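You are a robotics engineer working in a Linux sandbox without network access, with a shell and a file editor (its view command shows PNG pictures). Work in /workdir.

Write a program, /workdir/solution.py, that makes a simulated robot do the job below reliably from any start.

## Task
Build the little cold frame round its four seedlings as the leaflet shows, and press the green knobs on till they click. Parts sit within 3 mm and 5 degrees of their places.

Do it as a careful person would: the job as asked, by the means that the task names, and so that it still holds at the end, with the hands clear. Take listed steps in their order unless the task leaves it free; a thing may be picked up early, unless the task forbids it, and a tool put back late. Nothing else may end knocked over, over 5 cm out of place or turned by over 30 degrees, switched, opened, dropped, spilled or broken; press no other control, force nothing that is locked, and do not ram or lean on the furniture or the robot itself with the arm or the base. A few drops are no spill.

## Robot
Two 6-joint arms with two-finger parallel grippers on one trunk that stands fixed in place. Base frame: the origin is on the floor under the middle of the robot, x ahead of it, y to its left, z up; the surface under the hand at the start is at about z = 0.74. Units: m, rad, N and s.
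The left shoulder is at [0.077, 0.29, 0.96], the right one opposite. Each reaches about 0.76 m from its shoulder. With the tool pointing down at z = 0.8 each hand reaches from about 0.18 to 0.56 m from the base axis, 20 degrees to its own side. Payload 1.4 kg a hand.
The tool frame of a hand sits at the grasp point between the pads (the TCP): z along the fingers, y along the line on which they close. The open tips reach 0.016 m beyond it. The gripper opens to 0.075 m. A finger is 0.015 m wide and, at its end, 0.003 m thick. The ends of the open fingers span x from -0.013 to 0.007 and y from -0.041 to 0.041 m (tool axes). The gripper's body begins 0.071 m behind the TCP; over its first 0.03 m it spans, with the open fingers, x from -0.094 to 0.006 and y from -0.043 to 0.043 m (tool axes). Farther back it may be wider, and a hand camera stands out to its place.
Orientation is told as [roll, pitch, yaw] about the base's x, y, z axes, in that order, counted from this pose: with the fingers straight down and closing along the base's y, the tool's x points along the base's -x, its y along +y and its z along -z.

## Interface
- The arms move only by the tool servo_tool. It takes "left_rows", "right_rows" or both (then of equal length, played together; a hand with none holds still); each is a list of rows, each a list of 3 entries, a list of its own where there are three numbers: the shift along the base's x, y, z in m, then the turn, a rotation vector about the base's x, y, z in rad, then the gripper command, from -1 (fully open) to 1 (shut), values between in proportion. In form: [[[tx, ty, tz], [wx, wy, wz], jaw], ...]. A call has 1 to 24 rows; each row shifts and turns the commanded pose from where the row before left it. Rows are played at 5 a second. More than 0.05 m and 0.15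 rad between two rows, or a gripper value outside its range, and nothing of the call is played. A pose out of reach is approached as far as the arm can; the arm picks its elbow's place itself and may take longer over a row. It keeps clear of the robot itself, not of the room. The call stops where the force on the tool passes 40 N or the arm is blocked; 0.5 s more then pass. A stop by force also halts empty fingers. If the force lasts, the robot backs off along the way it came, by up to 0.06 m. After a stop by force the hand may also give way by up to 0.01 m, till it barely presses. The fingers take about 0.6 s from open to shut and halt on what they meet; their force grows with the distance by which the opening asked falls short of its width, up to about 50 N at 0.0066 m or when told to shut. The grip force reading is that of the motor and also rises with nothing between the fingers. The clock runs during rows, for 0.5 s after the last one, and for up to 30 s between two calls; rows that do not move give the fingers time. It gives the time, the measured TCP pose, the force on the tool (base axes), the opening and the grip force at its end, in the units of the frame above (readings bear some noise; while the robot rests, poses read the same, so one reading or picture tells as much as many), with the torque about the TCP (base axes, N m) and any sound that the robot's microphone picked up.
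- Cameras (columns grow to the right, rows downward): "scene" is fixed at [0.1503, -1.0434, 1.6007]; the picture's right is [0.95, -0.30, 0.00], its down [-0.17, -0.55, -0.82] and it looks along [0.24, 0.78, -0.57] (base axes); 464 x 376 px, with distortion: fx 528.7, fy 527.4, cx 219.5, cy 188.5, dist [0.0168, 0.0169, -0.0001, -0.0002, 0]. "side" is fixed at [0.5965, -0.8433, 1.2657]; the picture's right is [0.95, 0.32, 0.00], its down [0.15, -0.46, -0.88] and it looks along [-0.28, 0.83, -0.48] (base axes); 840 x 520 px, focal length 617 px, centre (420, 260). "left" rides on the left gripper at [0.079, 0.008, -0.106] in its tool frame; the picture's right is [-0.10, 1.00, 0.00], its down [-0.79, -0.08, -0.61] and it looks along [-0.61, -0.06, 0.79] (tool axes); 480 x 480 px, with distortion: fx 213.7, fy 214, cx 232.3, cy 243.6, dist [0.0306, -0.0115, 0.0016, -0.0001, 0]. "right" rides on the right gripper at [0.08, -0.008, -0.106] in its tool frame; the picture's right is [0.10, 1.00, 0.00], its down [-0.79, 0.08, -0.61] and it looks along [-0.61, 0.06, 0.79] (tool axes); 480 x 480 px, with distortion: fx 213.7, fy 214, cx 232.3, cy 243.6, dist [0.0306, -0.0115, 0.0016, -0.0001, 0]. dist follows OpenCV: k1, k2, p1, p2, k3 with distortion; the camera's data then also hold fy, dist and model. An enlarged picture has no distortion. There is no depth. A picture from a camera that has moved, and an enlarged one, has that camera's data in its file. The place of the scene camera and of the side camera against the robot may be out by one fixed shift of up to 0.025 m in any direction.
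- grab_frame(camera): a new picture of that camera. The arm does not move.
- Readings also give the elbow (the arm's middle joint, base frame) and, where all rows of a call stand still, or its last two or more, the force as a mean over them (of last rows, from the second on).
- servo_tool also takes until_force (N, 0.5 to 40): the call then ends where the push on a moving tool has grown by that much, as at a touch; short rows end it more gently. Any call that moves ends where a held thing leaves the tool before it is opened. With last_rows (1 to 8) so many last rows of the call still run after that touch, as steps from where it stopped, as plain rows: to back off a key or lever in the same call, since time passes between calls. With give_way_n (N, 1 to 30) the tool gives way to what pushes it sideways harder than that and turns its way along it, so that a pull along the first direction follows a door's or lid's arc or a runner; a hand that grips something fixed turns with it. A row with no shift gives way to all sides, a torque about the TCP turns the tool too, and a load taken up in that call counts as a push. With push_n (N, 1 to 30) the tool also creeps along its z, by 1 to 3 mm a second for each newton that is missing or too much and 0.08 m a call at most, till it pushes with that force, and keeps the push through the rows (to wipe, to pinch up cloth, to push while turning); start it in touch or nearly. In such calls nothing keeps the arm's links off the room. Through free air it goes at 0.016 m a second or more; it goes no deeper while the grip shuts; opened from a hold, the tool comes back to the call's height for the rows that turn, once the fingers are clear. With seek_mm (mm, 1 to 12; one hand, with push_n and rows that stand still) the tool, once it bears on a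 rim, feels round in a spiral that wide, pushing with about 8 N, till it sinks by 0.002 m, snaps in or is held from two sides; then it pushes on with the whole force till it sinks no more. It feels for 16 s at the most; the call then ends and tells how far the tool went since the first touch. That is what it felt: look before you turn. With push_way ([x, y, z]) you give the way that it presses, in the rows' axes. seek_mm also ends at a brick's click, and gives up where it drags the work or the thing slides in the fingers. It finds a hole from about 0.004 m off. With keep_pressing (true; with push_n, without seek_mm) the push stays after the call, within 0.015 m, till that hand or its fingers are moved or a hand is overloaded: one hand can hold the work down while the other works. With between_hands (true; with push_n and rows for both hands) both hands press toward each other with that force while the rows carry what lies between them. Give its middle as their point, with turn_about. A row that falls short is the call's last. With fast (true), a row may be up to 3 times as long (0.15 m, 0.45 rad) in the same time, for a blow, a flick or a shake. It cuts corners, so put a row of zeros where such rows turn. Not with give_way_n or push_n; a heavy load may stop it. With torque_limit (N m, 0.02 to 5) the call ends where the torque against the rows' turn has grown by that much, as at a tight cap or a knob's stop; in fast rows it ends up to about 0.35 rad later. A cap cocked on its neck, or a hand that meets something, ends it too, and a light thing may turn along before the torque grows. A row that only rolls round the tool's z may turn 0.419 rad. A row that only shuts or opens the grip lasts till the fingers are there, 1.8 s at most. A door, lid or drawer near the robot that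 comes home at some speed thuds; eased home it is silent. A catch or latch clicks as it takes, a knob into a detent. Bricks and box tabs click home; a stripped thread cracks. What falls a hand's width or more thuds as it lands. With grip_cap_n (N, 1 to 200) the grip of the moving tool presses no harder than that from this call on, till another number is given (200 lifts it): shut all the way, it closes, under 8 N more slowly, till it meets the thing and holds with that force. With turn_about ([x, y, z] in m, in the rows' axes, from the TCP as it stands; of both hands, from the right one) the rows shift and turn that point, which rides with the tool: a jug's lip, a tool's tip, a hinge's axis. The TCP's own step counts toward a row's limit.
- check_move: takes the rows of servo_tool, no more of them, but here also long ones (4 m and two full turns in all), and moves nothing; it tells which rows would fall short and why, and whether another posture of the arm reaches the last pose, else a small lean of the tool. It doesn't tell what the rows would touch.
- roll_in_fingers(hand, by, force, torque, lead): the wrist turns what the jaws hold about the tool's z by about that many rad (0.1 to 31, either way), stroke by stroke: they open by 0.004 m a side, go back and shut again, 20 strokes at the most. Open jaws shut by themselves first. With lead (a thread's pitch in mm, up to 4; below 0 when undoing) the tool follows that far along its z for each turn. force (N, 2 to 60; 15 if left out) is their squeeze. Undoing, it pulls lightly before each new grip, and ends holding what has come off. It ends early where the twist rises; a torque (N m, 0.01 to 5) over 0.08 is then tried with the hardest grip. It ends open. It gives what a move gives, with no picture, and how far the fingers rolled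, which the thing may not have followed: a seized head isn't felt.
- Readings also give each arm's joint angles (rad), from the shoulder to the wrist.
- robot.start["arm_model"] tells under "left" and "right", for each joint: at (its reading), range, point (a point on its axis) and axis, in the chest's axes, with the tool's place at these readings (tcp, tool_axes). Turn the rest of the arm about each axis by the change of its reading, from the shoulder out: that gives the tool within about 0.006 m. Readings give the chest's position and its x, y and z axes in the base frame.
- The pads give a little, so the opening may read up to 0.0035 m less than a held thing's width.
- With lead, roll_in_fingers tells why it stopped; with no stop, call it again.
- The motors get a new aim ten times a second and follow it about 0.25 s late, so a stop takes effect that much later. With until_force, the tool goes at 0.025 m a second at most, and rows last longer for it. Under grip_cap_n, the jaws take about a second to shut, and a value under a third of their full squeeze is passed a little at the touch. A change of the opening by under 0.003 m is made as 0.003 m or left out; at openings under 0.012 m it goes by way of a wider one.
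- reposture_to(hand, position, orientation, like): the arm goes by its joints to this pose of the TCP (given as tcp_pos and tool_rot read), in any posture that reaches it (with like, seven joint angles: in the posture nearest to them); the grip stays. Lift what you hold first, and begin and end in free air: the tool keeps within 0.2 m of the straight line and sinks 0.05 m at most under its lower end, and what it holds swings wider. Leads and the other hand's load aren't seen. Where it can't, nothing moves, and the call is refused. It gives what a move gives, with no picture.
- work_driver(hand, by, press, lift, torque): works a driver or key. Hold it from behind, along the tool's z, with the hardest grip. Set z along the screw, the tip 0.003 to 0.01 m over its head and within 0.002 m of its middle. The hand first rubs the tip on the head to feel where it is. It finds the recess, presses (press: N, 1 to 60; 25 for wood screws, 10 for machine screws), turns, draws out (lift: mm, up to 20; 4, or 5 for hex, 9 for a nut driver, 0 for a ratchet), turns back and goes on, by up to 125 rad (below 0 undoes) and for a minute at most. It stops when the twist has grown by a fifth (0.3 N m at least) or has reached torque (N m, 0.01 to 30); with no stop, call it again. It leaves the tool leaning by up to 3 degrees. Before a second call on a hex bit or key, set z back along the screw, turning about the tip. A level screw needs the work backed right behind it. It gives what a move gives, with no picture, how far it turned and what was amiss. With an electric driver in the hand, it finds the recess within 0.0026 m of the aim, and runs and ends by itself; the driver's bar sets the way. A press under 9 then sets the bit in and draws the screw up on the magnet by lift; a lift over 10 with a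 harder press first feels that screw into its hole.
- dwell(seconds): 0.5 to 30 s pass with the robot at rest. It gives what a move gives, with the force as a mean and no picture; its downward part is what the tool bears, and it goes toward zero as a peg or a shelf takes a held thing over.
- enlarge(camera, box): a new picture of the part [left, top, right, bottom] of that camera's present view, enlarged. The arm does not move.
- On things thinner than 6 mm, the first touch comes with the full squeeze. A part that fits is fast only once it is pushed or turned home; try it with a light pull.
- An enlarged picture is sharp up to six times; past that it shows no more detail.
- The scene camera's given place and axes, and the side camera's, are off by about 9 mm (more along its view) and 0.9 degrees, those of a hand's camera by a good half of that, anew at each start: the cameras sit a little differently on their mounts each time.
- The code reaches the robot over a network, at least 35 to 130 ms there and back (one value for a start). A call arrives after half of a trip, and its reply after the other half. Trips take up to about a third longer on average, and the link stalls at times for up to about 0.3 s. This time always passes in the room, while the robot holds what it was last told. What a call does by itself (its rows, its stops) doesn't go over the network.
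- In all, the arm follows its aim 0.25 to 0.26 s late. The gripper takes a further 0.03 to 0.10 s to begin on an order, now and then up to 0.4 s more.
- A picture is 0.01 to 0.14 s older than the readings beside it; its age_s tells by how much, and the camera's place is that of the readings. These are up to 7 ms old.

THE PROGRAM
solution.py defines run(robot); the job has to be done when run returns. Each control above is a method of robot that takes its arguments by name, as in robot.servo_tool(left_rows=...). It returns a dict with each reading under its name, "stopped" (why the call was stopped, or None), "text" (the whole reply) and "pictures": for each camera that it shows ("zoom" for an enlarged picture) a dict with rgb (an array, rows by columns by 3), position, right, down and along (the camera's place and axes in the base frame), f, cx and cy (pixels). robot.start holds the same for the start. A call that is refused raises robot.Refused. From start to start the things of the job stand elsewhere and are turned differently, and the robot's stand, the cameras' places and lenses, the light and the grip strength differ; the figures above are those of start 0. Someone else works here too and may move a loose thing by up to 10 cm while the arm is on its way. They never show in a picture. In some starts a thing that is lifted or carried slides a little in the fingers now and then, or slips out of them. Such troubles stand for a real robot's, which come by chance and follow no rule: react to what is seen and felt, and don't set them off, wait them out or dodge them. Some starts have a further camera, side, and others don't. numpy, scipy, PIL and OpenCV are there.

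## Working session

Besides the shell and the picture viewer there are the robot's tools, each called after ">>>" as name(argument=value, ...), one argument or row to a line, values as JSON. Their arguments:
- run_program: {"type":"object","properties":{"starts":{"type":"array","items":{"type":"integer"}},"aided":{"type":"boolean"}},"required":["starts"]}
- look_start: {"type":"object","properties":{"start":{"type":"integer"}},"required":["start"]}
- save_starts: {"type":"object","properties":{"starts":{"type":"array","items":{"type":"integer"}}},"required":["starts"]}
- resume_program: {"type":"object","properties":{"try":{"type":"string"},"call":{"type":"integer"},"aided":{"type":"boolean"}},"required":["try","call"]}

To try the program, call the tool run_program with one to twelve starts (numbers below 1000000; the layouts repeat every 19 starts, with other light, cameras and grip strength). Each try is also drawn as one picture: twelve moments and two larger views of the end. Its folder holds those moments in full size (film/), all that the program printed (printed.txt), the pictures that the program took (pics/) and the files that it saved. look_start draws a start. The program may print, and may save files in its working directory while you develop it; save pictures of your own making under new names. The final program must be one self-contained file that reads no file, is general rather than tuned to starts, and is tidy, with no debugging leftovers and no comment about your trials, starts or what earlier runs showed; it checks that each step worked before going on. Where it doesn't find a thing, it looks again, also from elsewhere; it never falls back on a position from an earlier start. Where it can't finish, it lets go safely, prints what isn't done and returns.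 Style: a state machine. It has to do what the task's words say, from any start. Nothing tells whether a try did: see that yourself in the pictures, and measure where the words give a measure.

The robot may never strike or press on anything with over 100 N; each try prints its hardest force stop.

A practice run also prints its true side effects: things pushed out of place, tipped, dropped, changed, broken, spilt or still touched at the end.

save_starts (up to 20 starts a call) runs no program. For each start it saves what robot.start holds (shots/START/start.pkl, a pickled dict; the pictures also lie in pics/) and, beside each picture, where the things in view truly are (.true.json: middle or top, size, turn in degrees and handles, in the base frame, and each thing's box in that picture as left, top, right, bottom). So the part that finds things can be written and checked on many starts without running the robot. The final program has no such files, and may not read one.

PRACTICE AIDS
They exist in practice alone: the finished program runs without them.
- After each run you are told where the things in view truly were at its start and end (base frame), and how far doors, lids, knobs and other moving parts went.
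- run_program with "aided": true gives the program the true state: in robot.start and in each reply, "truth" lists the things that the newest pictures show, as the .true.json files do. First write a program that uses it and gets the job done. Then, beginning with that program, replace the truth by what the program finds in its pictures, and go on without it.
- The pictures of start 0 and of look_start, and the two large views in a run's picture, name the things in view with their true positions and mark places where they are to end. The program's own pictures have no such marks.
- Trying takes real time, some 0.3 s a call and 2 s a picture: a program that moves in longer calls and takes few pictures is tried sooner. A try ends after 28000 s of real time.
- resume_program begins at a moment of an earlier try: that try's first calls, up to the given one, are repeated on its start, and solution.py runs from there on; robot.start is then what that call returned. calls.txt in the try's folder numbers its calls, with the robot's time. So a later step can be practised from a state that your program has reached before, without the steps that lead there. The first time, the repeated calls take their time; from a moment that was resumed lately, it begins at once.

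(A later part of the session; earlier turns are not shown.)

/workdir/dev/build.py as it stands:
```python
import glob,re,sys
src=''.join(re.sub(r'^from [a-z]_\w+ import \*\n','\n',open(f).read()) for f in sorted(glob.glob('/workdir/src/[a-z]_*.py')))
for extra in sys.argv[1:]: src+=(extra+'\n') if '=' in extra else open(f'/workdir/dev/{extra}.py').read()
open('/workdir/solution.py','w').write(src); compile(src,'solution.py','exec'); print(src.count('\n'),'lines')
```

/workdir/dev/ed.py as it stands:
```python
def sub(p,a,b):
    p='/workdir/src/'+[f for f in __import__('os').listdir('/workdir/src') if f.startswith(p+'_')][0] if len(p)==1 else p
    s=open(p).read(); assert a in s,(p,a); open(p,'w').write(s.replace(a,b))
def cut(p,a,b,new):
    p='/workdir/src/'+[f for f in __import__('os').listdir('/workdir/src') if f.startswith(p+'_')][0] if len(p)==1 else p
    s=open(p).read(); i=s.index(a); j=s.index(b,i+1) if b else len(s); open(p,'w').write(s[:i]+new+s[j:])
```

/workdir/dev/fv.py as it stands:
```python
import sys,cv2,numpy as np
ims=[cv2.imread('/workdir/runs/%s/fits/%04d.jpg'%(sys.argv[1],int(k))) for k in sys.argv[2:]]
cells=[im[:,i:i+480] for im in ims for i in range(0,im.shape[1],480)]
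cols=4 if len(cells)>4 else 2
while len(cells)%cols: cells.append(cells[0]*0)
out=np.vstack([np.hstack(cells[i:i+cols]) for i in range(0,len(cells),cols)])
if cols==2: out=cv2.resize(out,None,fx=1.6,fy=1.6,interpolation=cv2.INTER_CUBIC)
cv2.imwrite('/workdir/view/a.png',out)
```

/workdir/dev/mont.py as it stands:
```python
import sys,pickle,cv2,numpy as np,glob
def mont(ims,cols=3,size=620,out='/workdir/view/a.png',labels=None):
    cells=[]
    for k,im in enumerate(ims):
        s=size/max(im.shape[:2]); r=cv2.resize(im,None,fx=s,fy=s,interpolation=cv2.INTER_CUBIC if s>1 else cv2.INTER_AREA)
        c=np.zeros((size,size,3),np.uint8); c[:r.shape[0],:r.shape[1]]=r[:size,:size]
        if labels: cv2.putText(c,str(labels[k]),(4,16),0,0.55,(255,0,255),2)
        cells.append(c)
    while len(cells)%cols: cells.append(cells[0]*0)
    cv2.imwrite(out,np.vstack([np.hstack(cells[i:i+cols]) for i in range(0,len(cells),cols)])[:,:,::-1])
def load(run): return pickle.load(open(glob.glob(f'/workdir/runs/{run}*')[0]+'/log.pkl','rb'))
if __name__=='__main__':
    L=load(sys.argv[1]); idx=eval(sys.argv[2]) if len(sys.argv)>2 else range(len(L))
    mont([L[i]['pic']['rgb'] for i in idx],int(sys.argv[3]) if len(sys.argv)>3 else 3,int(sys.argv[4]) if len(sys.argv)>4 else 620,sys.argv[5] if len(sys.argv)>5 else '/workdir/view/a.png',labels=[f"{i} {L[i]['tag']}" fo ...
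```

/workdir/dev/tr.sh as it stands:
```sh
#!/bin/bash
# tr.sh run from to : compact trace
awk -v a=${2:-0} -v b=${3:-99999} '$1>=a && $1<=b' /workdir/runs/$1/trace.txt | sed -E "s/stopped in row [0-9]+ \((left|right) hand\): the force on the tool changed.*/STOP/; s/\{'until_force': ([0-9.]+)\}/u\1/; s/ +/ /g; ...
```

>>> run_program(
  starts=[97,98,99,119,120,121,122,123,124,125,127,129],
)

```text
start 97: the program ran to its end; ended at 1144 s after 886 calls; force stops 0; side effects: none; picture: runs/051_start97/film.png
truly, at the start (base frame, m): frame base middle [0.355, 0.015, 0.751], turned -91.0 degrees; potted seedling middle [0.616, -0.165, 0.776], turned 34.0 degrees; potted seedling middle [0.415, -0.152, 0.776], turned 13.0 degrees; potted seedling middle [0.361, -0.423, 0.776], turned 114.0 degrees; potted seedling middle [0.385, -0.286, 0.776], turned -63.0 degrees; corner post middle [0.496, -0.118, 0.814], turned 179.0 degrees; corner post middle [0.495, -0.174, 0.814], turned 89.0 degrees; corner post middle [0.494, -0.23, 0.814], turned 179.0 degrees; corner post middle [0.494, -0.286, 0.814], turned 89.0 degrees; short pane middle [0.426, 0.301, 0.791], turned -73.0 degrees; short pane middle [0.465, 0.312, 0.791], turned -73.0 degrees; long pane middle [0.503, 0.324, 0.791], turned -73.0 degrees; long pane middle [0.541, 0.335, 0.791], turned -73.0 degrees; top frame middle [0.275, 0.298, 0.748], turned -89.0 degrees; frame lid middle [0.277, -0.185, 0.755], turned -91.0 degrees; frame lid middle [0.283, -0.312, 0.755], turned -97.0 degrees
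truly, at the end (base frame, m): frame base middle [0.355, 0.015, 0.751], turned -91.0 degrees; potted seedling middle [0.385, -0.027, 0.788], turned 64.0 degrees; potted seedling middle [0.386, 0.057, 0.788], turned -52.0 degrees; potted seedling middle [0.325, -0.027, 0.788], turned 124.0 degrees; potted seedling middle [0.326, 0.058, 0.788], turned 54.0 degrees; corner post middle [0.421, 0.109, 0.814], turned 179.0 degrees; corner post middle [0.288, -0.08, 0.814], turned -1.0 degrees; corner post middle [0.291, 0.11, 0.814], turned -92.0 degrees; corner post middle [0.418, -0.081, 0.814], turned 89.0 degrees; short pane middle [0.354, -0.081, 0.807], turned -1.0 degrees; short pane middle [0.357, 0.109, 0.807], turned -1.0 degrees; long pane middle [0.42, 0.014, 0.807], turned -91.0 degrees; long pane middle [0.29, 0.015, 0.807], turned -91.0 degrees; top frame middle [0.354, 0.015, 0.862], turned -91.0 degrees; frame lid middle [0.356, 0.06, 0.88], turned -91.0 degrees; frame lid middle [0.354, -0.03, 0.88], turned -91.0 degrees
114 carry trouble: the right arm was stopped on its way: stopped in row 6 (right hand): the held thing left the tool; the commanded pose is now the measured one
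233 grasp trouble: the pot is not where it should be
done {'pot': 4, 'post': 4, 'short pane': 2, 'long pane': 2, 'frame': 1, 'knob': 4, 'lid': 2} real 1539 cpu 244

start 98: the program ran to its end; ended at 1086 s after 837 calls; force stops 0; side effects: none; picture: runs/051_start98/film.png
truly, at the start (base frame, m): frame base middle [0.429, 0.229, 0.751], turned 87.0 degrees; potted seedling middle [0.393, -0.159, 0.776], turned 50.0 degrees; potted seedling middle [0.294, -0.194, 0.776], turned -172.0 degrees; potted seedling middle [0.263, 0.199, 0.776], turned 179.0 degrees; potted seedling middle [0.41, -0.248, 0.776], turned 82.0 degrees; corner post middle [0.521, 0.061, 0.814], turned -178.0 degrees; corner post middle [0.522, 0.005, 0.814], turned 92.0 degrees; corner post middle [0.524, -0.051, 0.814], turned -178.0 degrees; corner post middle [0.526, -0.107, 0.814], turned 92.0 degrees; short pane middle [0.449, 0.51, 0.791], turned -79.0 degrees; short pane middle [0.488, 0.518, 0.791], turned -79.0 degrees; long pane middle [0.527, 0.526, 0.791], turned -79.0 degrees; long pane middle [0.566, 0.533, 0.791], turned -79.0 degrees; top frame middle [0.317, 0.506, 0.748], turned -91.0 degrees; frame lid middle [0.272, 0.036, 0.755], turned -87.0 degrees; frame lid middle [0.338, -0.065, 0.755], turned -95.0 degrees
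truly, at the end (base frame, m): frame base middle [0.429, 0.229, 0.751], turned 87.0 degrees; potted seedling middle [0.455, 0.185, 0.788], turned 91.0 degrees; potted seedling middle [0.46, 0.268, 0.788], turned -116.0 degrees; potted seedling middle [0.401, 0.273, 0.788], turned -80.0 degrees; potted seedling middle [0.396, 0.19, 0.788], turned 153.0 degrees; corner post middle [0.369, 0.327, 0.814], turned -93.0 degrees; corner post middle [0.499, 0.319, 0.814], turned 177.0 degrees; corner post middle [0.488, 0.13, 0.814], turned 88.0 degrees; corner post middle [0.358, 0.138, 0.814], turned -3.0 degrees; short pane middle [0.424, 0.133, 0.807], turned 177.0 degrees; short pane middle [0.434, 0.323, 0.807], turned 177.0 degrees; long pane middle [0.493, 0.224, 0.807], turned 87.0 degrees; long pane middle [0.363, 0.232, 0.807], turned 87.0 degrees; top frame middle [0.428, 0.229, 0.862], turned -93.0 degrees; frame lid middle [0.425, 0.185, 0.88], turned -94.0 degrees; frame lid middle [0.431, 0.273, 0.88], turned -93.0 degrees
73 grasp trouble: the knob is not where it should be
702 grasp trouble: the knob is not where it should be
done {'pot': 4, 'post': 4, 'short pane': 2, 'long pane': 2, 'frame': 1, 'knob': 4, 'lid': 2} real 1484 cpu 203

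start 99: the program did not end by itself; ended at 296 s after 197 calls; force stops 0; side effects: none; picture: runs/051_start99/film.png
truly, at the start (base frame, m): frame base middle [0.495, -0.064, 0.751], turned 170.0 degrees; potted seedling middle [0.29, -0.175, 0.776], turned 77.0 degrees; potted seedling middle [0.412, -0.44, 0.776], turned 84.0 degrees; potted seedling middle [0.589, -0.512, 0.776], turned 102.0 degrees; potted seedling middle [0.471, -0.286, 0.776], turned -92.0 degrees; corner post middle [0.54, -0.211, 0.814], turned 180.0 degrees; corner post middle [0.54, -0.267, 0.814], turned 90.0 degrees; corner post middle [0.54, -0.323, 0.814], turned 180.0 degrees; corner post middle [0.54, -0.379, 0.814], turned 90.0 degrees; short pane middle [0.492, 0.261, 0.791], turned -87.0 degrees; short pane middle [0.532, 0.263, 0.791], turned -87.0 degrees; long pane middle [0.572, 0.265, 0.791], turned -87.0 degrees; long pane middle [0.612, 0.267, 0.791], turned -87.0 degrees; top frame middle [0.374, 0.246, 0.748], turned -89.0 degrees; frame lid middle [0.363, -0.278, 0.755], turned -64.0 degrees; frame lid middle [0.315, -0.446, 0.755], turned -8.0 degrees
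truly, at the end (base frame, m): frame base middle [0.461, -0.047, 0.751], turned 170.0 degrees; potted seedling middle [0.462, 0.004, 0.784], turned -111.0 degrees; potted seedling middle [0.412, -0.44, 0.776], turned 84.0 degrees; potted seedling middle [0.589, -0.512, 0.776], turned 102.0 degrees; potted seedling middle [0.471, -0.286, 0.776], turned -92.0 degrees; corner post middle [0.54, -0.211, 0.814], turned 180.0 degrees; corner post middle [0.54, -0.267, 0.814], turned 90.0 degrees; corner post middle [0.54, -0.323, 0.814], turned 180.0 degrees; corner post middle [0.54, -0.379, 0.814], turned 90.0 degrees; short pane middle [0.492, 0.261, 0.791], turned -87.0 degrees; short pane middle [0.532, 0.263, 0.791], turned -87.0 degrees; long pane middle [0.572, 0.265, 0.791], turned -87.0 degrees; long pane middle [0.612, 0.267, 0.791], turned -87.0 degrees; top frame middle [0.374, 0.246, 0.748], turned -89.0 degrees; frame lid middle [0.363, -0.278, 0.755], turned -64.0 degrees; frame lid middle [0.315, -0.446, 0.755], turned -8.0 degrees
146 insert trouble: the pot is not where it should be
157 verify trouble: the pot is not where it should be

start 119: the program ran to its end; ended at 974 s after 797 calls; force stops 0; side effects: none; picture: runs/051_start119/film.png
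truly, at the start (base frame, m): frame base middle [0.44, -0.03, 0.751], turned -90.0 degrees; potted seedling middle [0.284, -0.124, 0.776], turned -68.0 degrees; potted seedling middle [0.322, -0.463, 0.776], turned 125.0 degrees; potted seedling middle [0.575, -0.082, 0.776], turned -176.0 degrees; potted seedling middle [0.563, -0.484, 0.776], turned 11.0 degrees; corner post middle [0.549, -0.187, 0.814], turned 177.0 degrees; corner post middle [0.546, -0.243, 0.814], turned 87.0 degrees; corner post middle [0.543, -0.299, 0.814], turned 177.0 degrees; corner post middle [0.54, -0.355, 0.814], turned 87.0 degrees; short pane middle [0.491, 0.2, 0.791], turned -54.0 degrees; short pane middle [0.523, 0.223, 0.791], turned -54.0 degrees; long pane middle [0.555, 0.247, 0.791], turned -54.0 degrees; long pane middle [0.588, 0.27, 0.791], turned -54.0 degrees; top frame middle [0.325, 0.225, 0.748], turned -90.0 degrees; frame lid middle [0.314, -0.225, 0.755], turned -119.0 degrees; frame lid middle [0.441, -0.247, 0.755], turned 173.0 degrees
truly, at the end (base frame, m): frame base middle [0.44, -0.03, 0.751], turned -90.0 degrees; potted seedling middle [0.469, -0.071, 0.788], turned -143.0 degrees; potted seedling middle [0.47, 0.013, 0.788], turned 141.0 degrees; potted seedling middle [0.411, 0.011, 0.788], turned -162.0 degrees; potted seedling middle [0.409, -0.072, 0.788], turned 56.0 degrees; corner post middle [0.375, 0.065, 0.814], turned -89.0 degrees; corner post middle [0.375, -0.125, 0.814], turned -1.0 degrees; corner post middle [0.505, 0.065, 0.814], turned -178.0 degrees; corner post middle [0.505, -0.125, 0.814], turned 90.0 degrees; short pane middle [0.441, -0.125, 0.807], turned 0.0 degrees; short pane middle [0.441, 0.065, 0.807], turned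 0.0 degrees; long pane middle [0.505, -0.03, 0.807], turned -90.0 degrees; long pane middle [0.376, -0.03, 0.807], turned -90.0 degrees; top frame middle [0.44, -0.03, 0.862], turned -90.0 degrees; frame lid middle [0.44, 0.015, 0.88], turned -90.0 degrees; frame lid middle [0.44, -0.074, 0.88], turned -90.0 degrees
done {'pot': 4, 'post': 4, 'short pane': 2, 'long pane': 2, 'frame': 1, 'knob': 4, 'lid': 2} real 1447 cpu 197

start 120: the program ran to its end; ended at 1014 s after 800 calls; force stops 0; side effects: none; picture: runs/051_start120/film.png
truly, at the start (base frame, m): frame base middle [0.388, -0.001, 0.751], turned 0.0 degrees; potted seedling middle [0.213, -0.123, 0.776], turned -90.0 degrees; potted seedling middle [0.268, -0.198, 0.776], turned -28.0 degrees; potted seedling middle [0.337, -0.159, 0.776], turned 89.0 degrees; potted seedling middle [0.377, -0.404, 0.776], turned -131.0 degrees; corner post middle [0.502, -0.158, 0.814], turned -167.0 degrees; corner post middle [0.514, -0.213, 0.814], turned 103.0 degrees; corner post middle [0.527, -0.267, 0.814], turned -167.0 degrees; corner post middle [0.539, -0.322, 0.814], turned 103.0 degrees; short pane middle [0.436, 0.29, 0.791], turned -101.0 degrees; short pane middle [0.476, 0.283, 0.791], turned -101.0 degrees; long pane middle [0.515, 0.275, 0.791], turned -101.0 degrees; long pane middle [0.554, 0.268, 0.791], turned -101.0 degrees; top frame middle [0.275, 0.28, 0.748], turned -90.0 degrees; frame lid middle [0.226, -0.394, 0.755], turned -163.0 degrees; frame lid middle [0.386, -0.261, 0.755], turned -67.0 degrees
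truly, at the end (base frame, m): frame base middle [0.388, -0.001, 0.751], turned 0.0 degrees; potted seedling middle [0.431, 0.029, 0.788], turned 120.0 degrees; potted seedling middle [0.429, -0.03, 0.788], turned -73.0 degrees; potted seedling middle [0.346, 0.028, 0.788], turned 44.0 degrees; potted seedling middle [0.346, -0.032, 0.788], turned -86.0 degrees; corner post middle [0.483, 0.064, 0.814], turned -180.0 degrees; corner post middle [0.293, -0.066, 0.814], turned 0.0 degrees; corner post middle [0.293, 0.064, 0.814], turned -90.0 degrees; corner post middle [0.483, -0.066, 0.814], turned 90.0 degrees; short pane middle [0.484, 0.0, 0.807], turned 90.0 degrees; short pane middle [0.294, -0.001, 0.807], turned 90.0 degrees; long pane middle [0.388, -0.067, 0.807], turned -180.0 degrees; long pane middle [0.389, 0.064, 0.807], turned -180.0 degrees; top frame middle [0.388, -0.001, 0.862], turned 180.0 degrees; frame lid middle [0.432, 0.0, 0.88], turned 0.0 degrees; frame lid middle [0.343, -0.002, 0.88], turned 0.0 degrees
done {'pot': 4, 'post': 4, 'short pane': 2, 'long pane': 2, 'frame': 1, 'knob': 4, 'lid': 2} real 1481 cpu 196

start 121: the program ran to its end; ended at 1186 s after 968 calls; force stops 0; side effects: none; picture: runs/051_start121/film.png
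truly, at the start (base frame, m): frame base middle [0.357, 0.051, 0.751], turned -84.0 degrees; potted seedling middle [0.224, -0.137, 0.776], turned 93.0 degrees; potted seedling middle [0.662, -0.294, 0.776], turned -33.0 degrees; potted seedling middle [0.393, -0.26, 0.776], turned -38.0 degrees; potted seedling middle [0.35, -0.405, 0.776], turned 34.0 degrees; corner post middle [0.502, -0.137, 0.814], turned 177.0 degrees; corner post middle [0.499, -0.193, 0.814], turned 87.0 degrees; corner post middle [0.496, -0.249, 0.814], turned 177.0 degrees; corner post middle [0.494, -0.305, 0.814], turned 87.0 degrees; short pane middle [0.434, 0.313, 0.791], turned -95.0 degrees; short pane middle [0.474, 0.31, 0.791], turned -95.0 degrees; long pane middle [0.514, 0.306, 0.791], turned -95.0 degrees; long pane middle [0.554, 0.303, 0.791], turned -95.0 degrees; top frame middle [0.298, 0.351, 0.748], turned -96.0 degrees; frame lid middle [0.363, -0.15, 0.755], turned -53.0 degrees; frame lid middle [0.261, -0.294, 0.755], turned -109.0 degrees
truly, at the end (base frame, m): frame base middle [0.357, 0.051, 0.751], turned -84.0 degrees; potted seedling middle [0.382, 0.096, 0.788], turned 7.0 degrees; potted seedling middle [0.39, 0.013, 0.788], turned 33.0 degrees; potted seedling middle [0.332, 0.006, 0.788], turned -62.0 degrees; potted seedling middle [0.324, 0.09, 0.788], turned 10.0 degrees; corner post middle [0.432, -0.037, 0.814], turned 96.0 degrees; corner post middle [0.302, -0.051, 0.814], turned 6.0 degrees; corner post middle [0.283, 0.138, 0.814], turned -84.0 degrees; corner post middle [0.412, 0.152, 0.814], turned -174.0 degrees; short pane middle [0.368, -0.044, 0.807], turned -174.0 degrees; short pane middle [0.348, 0.145, 0.807], turned -174.0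 degrees; long pane middle [0.422, 0.058, 0.807], turned 96.0 degrees; long pane middle [0.293, 0.044, 0.807], turned 96.0 degrees; top frame middle [0.357, 0.051, 0.862], turned -84.0 degrees; frame lid middle [0.361, 0.006, 0.88], turned -84.0 degrees; frame lid middle [0.353, 0.095, 0.88], turned -84.0 degrees
67 grasp trouble: the pot is not where it should be
120 grasp trouble: the left hand does not get round the pot
176 grasp trouble: the left hand does not get round the pot
done {'pot': 4, 'post': 4, 'short pane': 2, 'long pane': 2, 'frame': 1, 'knob': 4, 'lid': 2} real 1628 cpu 244

start 122: the program ran to its end; ended at 1586 s after 1259 calls; force stops 0; side effects: none; picture: runs/051_start122/film.png
truly, at the start (base frame, m): frame base middle [0.44, 0.17, 0.751], turned -90.0 degrees; potted seedling middle [0.281, -0.294, 0.776], turned 114.0 degrees; potted seedling middle [0.411, -0.307, 0.776], turned 103.0 degrees; potted seedling middle [0.58, 0.183, 0.776], turned -65.0 degrees; potted seedling middle [0.629, -0.28, 0.776], turned 132.0 degrees; corner post middle [0.525, -0.054, 0.814], turned 164.0 degrees; corner post middle [0.51, -0.108, 0.814], turned 74.0 degrees; corner post middle [0.495, -0.162, 0.814], turned 164.0 degrees; corner post middle [0.48, -0.216, 0.814], turned 74.0 degrees; short pane middle [0.475, 0.482, 0.791], turned -95.0 degrees; short pane middle [0.515, 0.479, 0.791], turned -95.0 degrees; long pane middle [0.555, 0.475, 0.791], turned -95.0 degrees; long pane middle [0.594, 0.472, 0.791], turned -95.0 degrees; top frame middle [0.348, 0.446, 0.748], turned -89.0 degrees; frame lid middle [0.31, -0.027, 0.755], turned 22.0 degrees; frame lid middle [0.327, -0.176, 0.755], turned -10.0 degrees
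truly, at the end (base frame, m): frame base middle [0.44, 0.17, 0.751], turned -90.0 degrees; potted seedling middle [0.411, 0.214, 0.788], turned 99.0 degrees; potted seedling middle [0.411, 0.129, 0.788], turned -152.0 degrees; potted seedling middle [0.471, 0.212, 0.788], turned -151.0 degrees; potted seedling middle [0.471, 0.129, 0.788], turned -138.0 degrees; corner post middle [0.505, 0.075, 0.814], turned 90.0 degrees; corner post middle [0.505, 0.265, 0.814], turned 180.0 degrees; corner post middle [0.375, 0.265, 0.814], turned -90.0 degrees; corner post middle [0.375, 0.075, 0.814], turned -1.0 degrees; short pane middle [0.441, 0.075, 0.807], turned 180.0 degrees; short pane middle [0.441, 0.265, 0.807], turned 180.0 degrees; long pane middle [0.505, 0.17, 0.807], turned 90.0 degrees; long pane middle [0.375, 0.17, 0.807], turned 90.0 degrees; top frame middle [0.44, 0.17, 0.862], turned -90.0 degrees; frame lid middle [0.31, -0.027, 0.755], turned 22.0 degrees; frame lid middle [0.327, -0.176, 0.755], turned -10.0 degrees
162 grasp trouble: the pot is not where it should be
712 insert trouble: the knob does not go in
736 verify trouble: the knob is not where it should be
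916 insert trouble: the knob does not go in
1043 choose trouble: no grasp gets the fallen knob up
1079 choose trouble: no grasp gets the fallen knob up
1114 choose trouble: no grasp gets the fallen knob up
1150 choose trouble: no grasp gets the fallen knob up
1186 choose trouble: no grasp gets the fallen knob up
1222 choose trouble: no grasp gets the fallen knob up
1258 choose trouble: no grasp gets the fallen knob up
Stopped, since no grasp gets the fallen knob up.
Not done: 1 x knob, 2 x lid.
done {'pot': 4, 'post': 4, 'short pane': 2, 'long pane': 2, 'frame': 1, 'knob': 3, 'lid': 0} real 1982 cpu 304

start 123: the program ran to its end; ended at 1088 s after 868 calls; force stops 0; side effects: none; picture: runs/051_start123/film.png
truly, at the start (base frame, m): frame base middle [0.459, 0.136, 0.751], turned -89.0 degrees; potted seedling middle [0.618, 0.076, 0.776], turned 178.0 degrees; potted seedling middle [0.741, -0.093, 0.776], turned -166.0 degrees; potted seedling middle [0.471, -0.355, 0.776], turned -17.0 degrees; potted seedling middle [0.441, -0.262, 0.776], turned -74.0 degrees; corner post middle [0.546, -0.071, 0.814], turned 177.0 degrees; corner post middle [0.543, -0.127, 0.814], turned 87.0 degrees; corner post middle [0.54, -0.183, 0.814], turned 177.0 degrees; corner post middle [0.537, -0.239, 0.814], turned 87.0 degrees; short pane middle [0.478, 0.379, 0.791], turned -89.0 degrees; short pane middle [0.518, 0.379, 0.791], turned -89.0 degrees; long pane middle [0.558, 0.38, 0.791], turned -89.0 degrees; long pane middle [0.598, 0.38, 0.791], turned -89.0 degrees; top frame middle [0.343, 0.401, 0.748], turned -99.0 degrees; frame lid middle [0.345, -0.07, 0.755], turned -99.0 degrees; frame lid middle [0.322, -0.183, 0.755],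 turned -82.0 degrees
truly, at the end (base frame, m): frame base middle [0.459, 0.136, 0.751], turned -89.0 degrees; potted seedling middle [0.489, 0.178, 0.788], turned -136.0 degrees; potted seedling middle [0.429, 0.179, 0.788], turned -164.0 degrees; potted seedling middle [0.43, 0.094, 0.788], turned 29.0 degrees; potted seedling middle [0.491, 0.094, 0.788], turned -57.0 degrees; corner post middle [0.523, 0.232, 0.814], turned -178.0 degrees; corner post middle [0.526, 0.042, 0.814], turned 91.0 degrees; corner post middle [0.392, 0.23, 0.814], turned -87.0 degrees; corner post middle [0.396, 0.04, 0.814], turned 1.0 degrees; short pane middle [0.462, 0.042, 0.807], turned -179.0 degrees; short pane middle [0.458, 0.231, 0.807], turned -179.0 degrees; long pane middle [0.395, 0.134, 0.807], turned 91.0 degrees; long pane middle [0.525, 0.136, 0.807], turned 91.0 degrees; top frame middle [0.459, 0.136, 0.862], turned -89.0 degrees; frame lid middle [0.459, 0.18, 0.88], turned -89.0 degrees; frame lid middle [0.461, 0.09, 0.88], turned -89.0 degrees
done {'pot': 4, 'post': 4, 'short pane': 2, 'long pane': 2, 'frame': 1, 'knob': 4, 'lid': 2} real 1546 cpu 211

start 124: the program ran to its end; ended at 1431 s after 891 calls; force stops 0; side effects: none; picture: runs/051_start124/film.png
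truly, at the start (base frame, m): frame base middle [0.456, 0.16, 0.751], turned 82.0 degrees; potted seedling middle [0.404, -0.264, 0.776], turned -26.0 degrees; potted seedling middle [0.564, -0.281, 0.776], turned 167.0 degrees; potted seedling middle [0.31, -0.348, 0.776], turned 0.0 degrees; potted seedling middle [0.305, -0.219, 0.776], turned -28.0 degrees; corner post middle [0.559, -0.009, 0.814], turned -178.0 degrees; corner post middle [0.561, -0.065, 0.814], turned 92.0 degrees; corner post middle [0.563, -0.121, 0.814], turned -178.0 degrees; corner post middle [0.564, -0.177, 0.814], turned 92.0 degrees; short pane middle [0.502, 0.417, 0.791], turned -82.0 degrees; short pane middle [0.541, 0.423, 0.791], turned -82.0 degrees; long pane middle [0.581, 0.429, 0.791], turned -82.0 degrees; long pane middle [0.621, 0.435, 0.791], turned -82.0 degrees; top frame middle [0.357, 0.461, 0.748], turned 76.0 degrees; frame lid middle [0.347, -0.035, 0.755], turned -92.0 degrees; frame lid middle [0.391, -0.128, 0.755], turned -84.0 degrees
truly, at the end (base frame, m): frame base middle [0.44, 0.153, 0.751], turned 90.0 degrees; potted seedling middle [0.468, 0.111, 0.788], turned 80.0 degrees; potted seedling middle [0.41, 0.112, 0.788], turned -164.0 degrees; potted seedling middle [0.41, 0.196, 0.788], turned 0.0 degrees; potted seedling middle [0.47, 0.196, 0.788], turned -57.0 degrees; corner post middle [0.559, -0.009, 0.814], turned -178.0 degrees; corner post middle [0.561, -0.065, 0.814], turned 92.0 degrees; corner post middle [0.375, 0.248, 0.814], turned -90.0 degrees; corner post middle [0.316, -0.211, 0.807], turned 134.0 degrees; short pane middle [0.502, 0.417, 0.791], turned -82.0 degrees; short pane middle [0.541, 0.423, 0.791], turned -82.0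 degrees; long pane middle [0.581, 0.429, 0.791], turned -82.0 degrees; long pane middle [0.621, 0.435, 0.791], turned -82.0 degrees; top frame middle [0.357, 0.461, 0.748], turned 76.0 degrees; frame lid middle [0.347, -0.035, 0.755], turned -92.0 degrees; frame lid middle [0.391, -0.128, 0.755], turned -84.0 degrees
329 insert trouble: the post is not where it should be
385 survey trouble: a post is not to be found
439 survey trouble: a post is not to be found
500 survey trouble: a post is not to be found
560 survey trouble: a post is not to be found
620 survey trouble: a post is not to be found
680 survey trouble: a post is not to be found
741 survey trouble: a post is not to be found
797 survey trouble: the grooves of a post face another way than they seemed to
849 survey trouble: a post is not to be found
889 survey trouble: the grooves of a post face another way than they seemed to
Stopped, since the grooves of a post face another way than they seemed to.
Not done: 3 x post, 2 x short pane, 2 x long pane, 1 x frame, 4 x knob, 2 x lid.
done {'pot': 4, 'post': 1, 'short pane': 0, 'long pane': 0, 'frame': 0, 'knob': 0, 'lid': 0} real 1523 cpu 253

start 125: the program ran to its end; ended at 1032 s after 906 calls; force stops 0; side effects: none; picture: runs/051_start125/film.png
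truly, at the start (base frame, m): frame base middle [0.402, 0.148, 0.751], turned 2.0 degrees; potted seedling middle [0.49, 0.009, 0.776], turned -110.0 degrees; potted seedling middle [0.748, -0.264, 0.776], turned -77.0 degrees; potted seedling middle [0.467, -0.395, 0.776], turned -51.0 degrees; potted seedling middle [0.282, -0.283, 0.776], turned 165.0 degrees; corner post middle [0.487, -0.09, 0.814], turned -172.0 degrees; corner post middle [0.495, -0.146, 0.814], turned 98.0 degrees; corner post middle [0.502, -0.201, 0.814], turned -172.0 degrees; corner post middle [0.51, -0.256, 0.814], turned 98.0 degrees; short pane middle [0.491, 0.4, 0.791], turned -101.0 degrees; short pane middle [0.53, 0.392, 0.791], turned -101.0 degrees; long pane middle [0.569, 0.385, 0.791], turned -101.0 degrees; long pane middle [0.609, 0.377, 0.791], turned -101.0 degrees; top frame middle [0.35, 0.399, 0.748], turned -84.0 degrees; frame lid middle [0.386, -0.276, 0.755], turned 93.0 degrees; frame lid middle [0.34, -0.122, 0.755], turned -72.0 degrees
truly, at the end (base frame, m): frame base middle [0.402, 0.148, 0.751], turned 2.0 degrees; potted seedling middle [0.444, 0.179, 0.788], turned -109.0 degrees; potted seedling middle [0.447, 0.12, 0.788], turned 15.0 degrees; potted seedling middle [0.36, 0.116, 0.788], turned 27.0 degrees; potted seedling middle [0.359, 0.177, 0.788], turned -59.0 degrees; corner post middle [0.495, 0.216, 0.814], turned -178.0 degrees; corner post middle [0.5, 0.086, 0.814], turned 92.0 degrees; corner post middle [0.305, 0.209, 0.814], turned -88.0 degrees; corner post middle [0.31, 0.079, 0.814], turned 2.0 degrees; short pane middle [0.497, 0.151, 0.807], turned 92.0 degrees; short pane middle [0.307, 0.144, 0.807], turned 92.0 degrees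; long pane middle [0.4, 0.213, 0.807], turned -178.0 degrees; long pane middle [0.405, 0.083, 0.807], turned -178.0 degrees; top frame middle [0.402, 0.148, 0.862], turned -178.0 degrees; frame lid middle [0.358, 0.147, 0.88], turned -178.0 degrees; frame lid middle [0.446, 0.149, 0.88], turned 2.0 degrees
done {'pot': 4, 'post': 4, 'short pane': 2, 'long pane': 2, 'frame': 1, 'knob': 4, 'lid': 2} real 1508 cpu 196

start 127: the program ran to its end; ended at 1263 s after 1230 calls; force stops 0; side effects: none; picture: runs/051_start127/film.png
truly, at the start (base frame, m): frame base middle [0.49, 0.07, 0.751], turned -90.0 degrees; potted seedling middle [0.643, 0.119, 0.776], turned -116.0 degrees; potted seedling middle [0.513, -0.332, 0.776], turned 133.0 degrees; potted seedling middle [0.5, -0.095, 0.776], turned 61.0 degrees; potted seedling middle [0.412, -0.395, 0.776], turned 104.0 degrees; corner post middle [0.599, -0.12, 0.814], turned -175.0 degrees; corner post middle [0.604, -0.176, 0.814], turned 95.0 degrees; corner post middle [0.609, -0.232, 0.814], turned -175.0 degrees; corner post middle [0.614, -0.288, 0.814], turned 95.0 degrees; short pane middle [0.544, 0.353, 0.791], turned -82.0 degrees; short pane middle [0.584, 0.359, 0.791], turned -82.0 degrees; long pane middle [0.623, 0.364, 0.791], turned -82.0 degrees; long pane middle [0.663, 0.37, 0.791], turned -82.0 degrees; top frame middle [0.409, 0.366, 0.748], turned -91.0 degrees; frame lid middle [0.359, -0.125, 0.755], turned -82.0 degrees; frame lid middle [0.383, -0.25, 0.755], turned -142.0 degrees
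truly, at the end (base frame, m): frame base middle [0.46, 0.063, 0.751], turned -66.0 degrees; potted seedling middle [0.471, 0.114, 0.788], turned 148.0 degrees; potted seedling middle [0.449, 0.012, 0.788], turned 156.0 degrees; potted seedling middle [0.415, 0.09, 0.788], turned 99.0 degrees; potted seedling middle [0.504, 0.035, 0.788], turned -157.0 degrees; corner post middle [0.482, 0.177, 0.814], turned -156.0 degrees; corner post middle [0.439, -0.05, 0.814], turned 23.0 degrees; corner post middle [0.363, 0.124, 0.814], turned -65.0 degrees; corner post middle [0.557, 0.002, 0.814], turned 113.0 degrees; short pane middle [0.498, -0.024, 0.807], turned 24.0 degrees; short pane middle [0.422, 0.15, 0.807], turned 24.0 degrees; long pane middle [0.519, 0.09, 0.807], turned -67.0 degrees; long pane middle [0.401, 0.037, 0.807], turned 114.0 degrees; top frame middle [0.46, 0.063, 0.862], turned -66.0 degrees; frame lid middle [0.441, 0.104, 0.88], turned -66.0 degrees; frame lid middle [0.478, 0.023, 0.88], turned -66.0 degrees
done {'pot': 4, 'post': 4, 'short pane': 2, 'long pane': 2, 'frame': 1, 'knob': 4, 'lid': 2} real 1894 cpu 230

start 129: the program ran to its end; ended at 1031 s after 811 calls; force stops 0; side effects: none; picture: runs/051_start129/film.png
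truly, at the start (base frame, m): frame base middle [0.434, 0.161, 0.751], turned -83.0 degrees; potted seedling middle [0.752, -0.027, 0.776], turned -171.0 degrees; potted seedling middle [0.453, -0.103, 0.776], turned -23.0 degrees; potted seedling middle [0.427, -0.193, 0.776], turned -155.0 degrees; potted seedling middle [0.391, -0.326, 0.776], turned 97.0 degrees; corner post middle [0.543, -0.02, 0.814], turned 175.0 degrees; corner post middle [0.538, -0.076, 0.814], turned 85.0 degrees; corner post middle [0.534, -0.132, 0.814], turned 175.0 degrees; corner post middle [0.529, -0.187, 0.814], turned 85.0 degrees; short pane middle [0.496, 0.446, 0.791], turned -81.0 degrees; short pane middle [0.536, 0.452, 0.791], turned -81.0 degrees; long pane middle [0.575, 0.459, 0.791], turned -81.0 degrees; long pane middle [0.615, 0.465, 0.791], turned -81.0 degrees; top frame middle [0.355, 0.484, 0.748], turned -93.0 degrees; frame lid middle [0.317, -0.03, 0.755], turned -91.0 degrees; frame lid middle [0.302, -0.171, 0.755], turned -82.0 degrees
truly, at the end (base frame, m): frame base middle [0.434, 0.161, 0.751], turned -83.0 degrees; potted seedling middle [0.398, 0.2, 0.788], turned -139.0 degrees; potted seedling middle [0.46, 0.205, 0.788], turned -61.0 degrees; potted seedling middle [0.409, 0.115, 0.788], turned -89.0 degrees; potted seedling middle [0.47, 0.122, 0.788], turned 89.0 degrees; corner post middle [0.487, 0.263, 0.814], turned -173.0 degrees; corner post middle [0.51, 0.074, 0.814], turned 97.0 degrees; corner post middle [0.358, 0.247, 0.814], turned -81.0 degrees; corner post middle [0.381, 0.059, 0.814], turned 7.0 degrees; short pane middle [0.446, 0.066, 0.807], turned -173.0 degrees; short pane middle [0.423, 0.255, 0.807], turned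 -173.0 degrees; long pane middle [0.499, 0.168, 0.807], turned 97.0 degrees; long pane middle [0.37, 0.153, 0.807], turned 97.0 degrees; top frame middle [0.433, 0.161, 0.862], turned -83.0 degrees; frame lid middle [0.429, 0.204, 0.88], turned -83.0 degrees; frame lid middle [0.439, 0.116, 0.88], turned -83.0 degrees
done {'pot': 4, 'post': 4, 'short pane': 2, 'long pane': 2, 'frame': 1, 'knob': 4, 'lid': 2} real 1491 cpu 197
```

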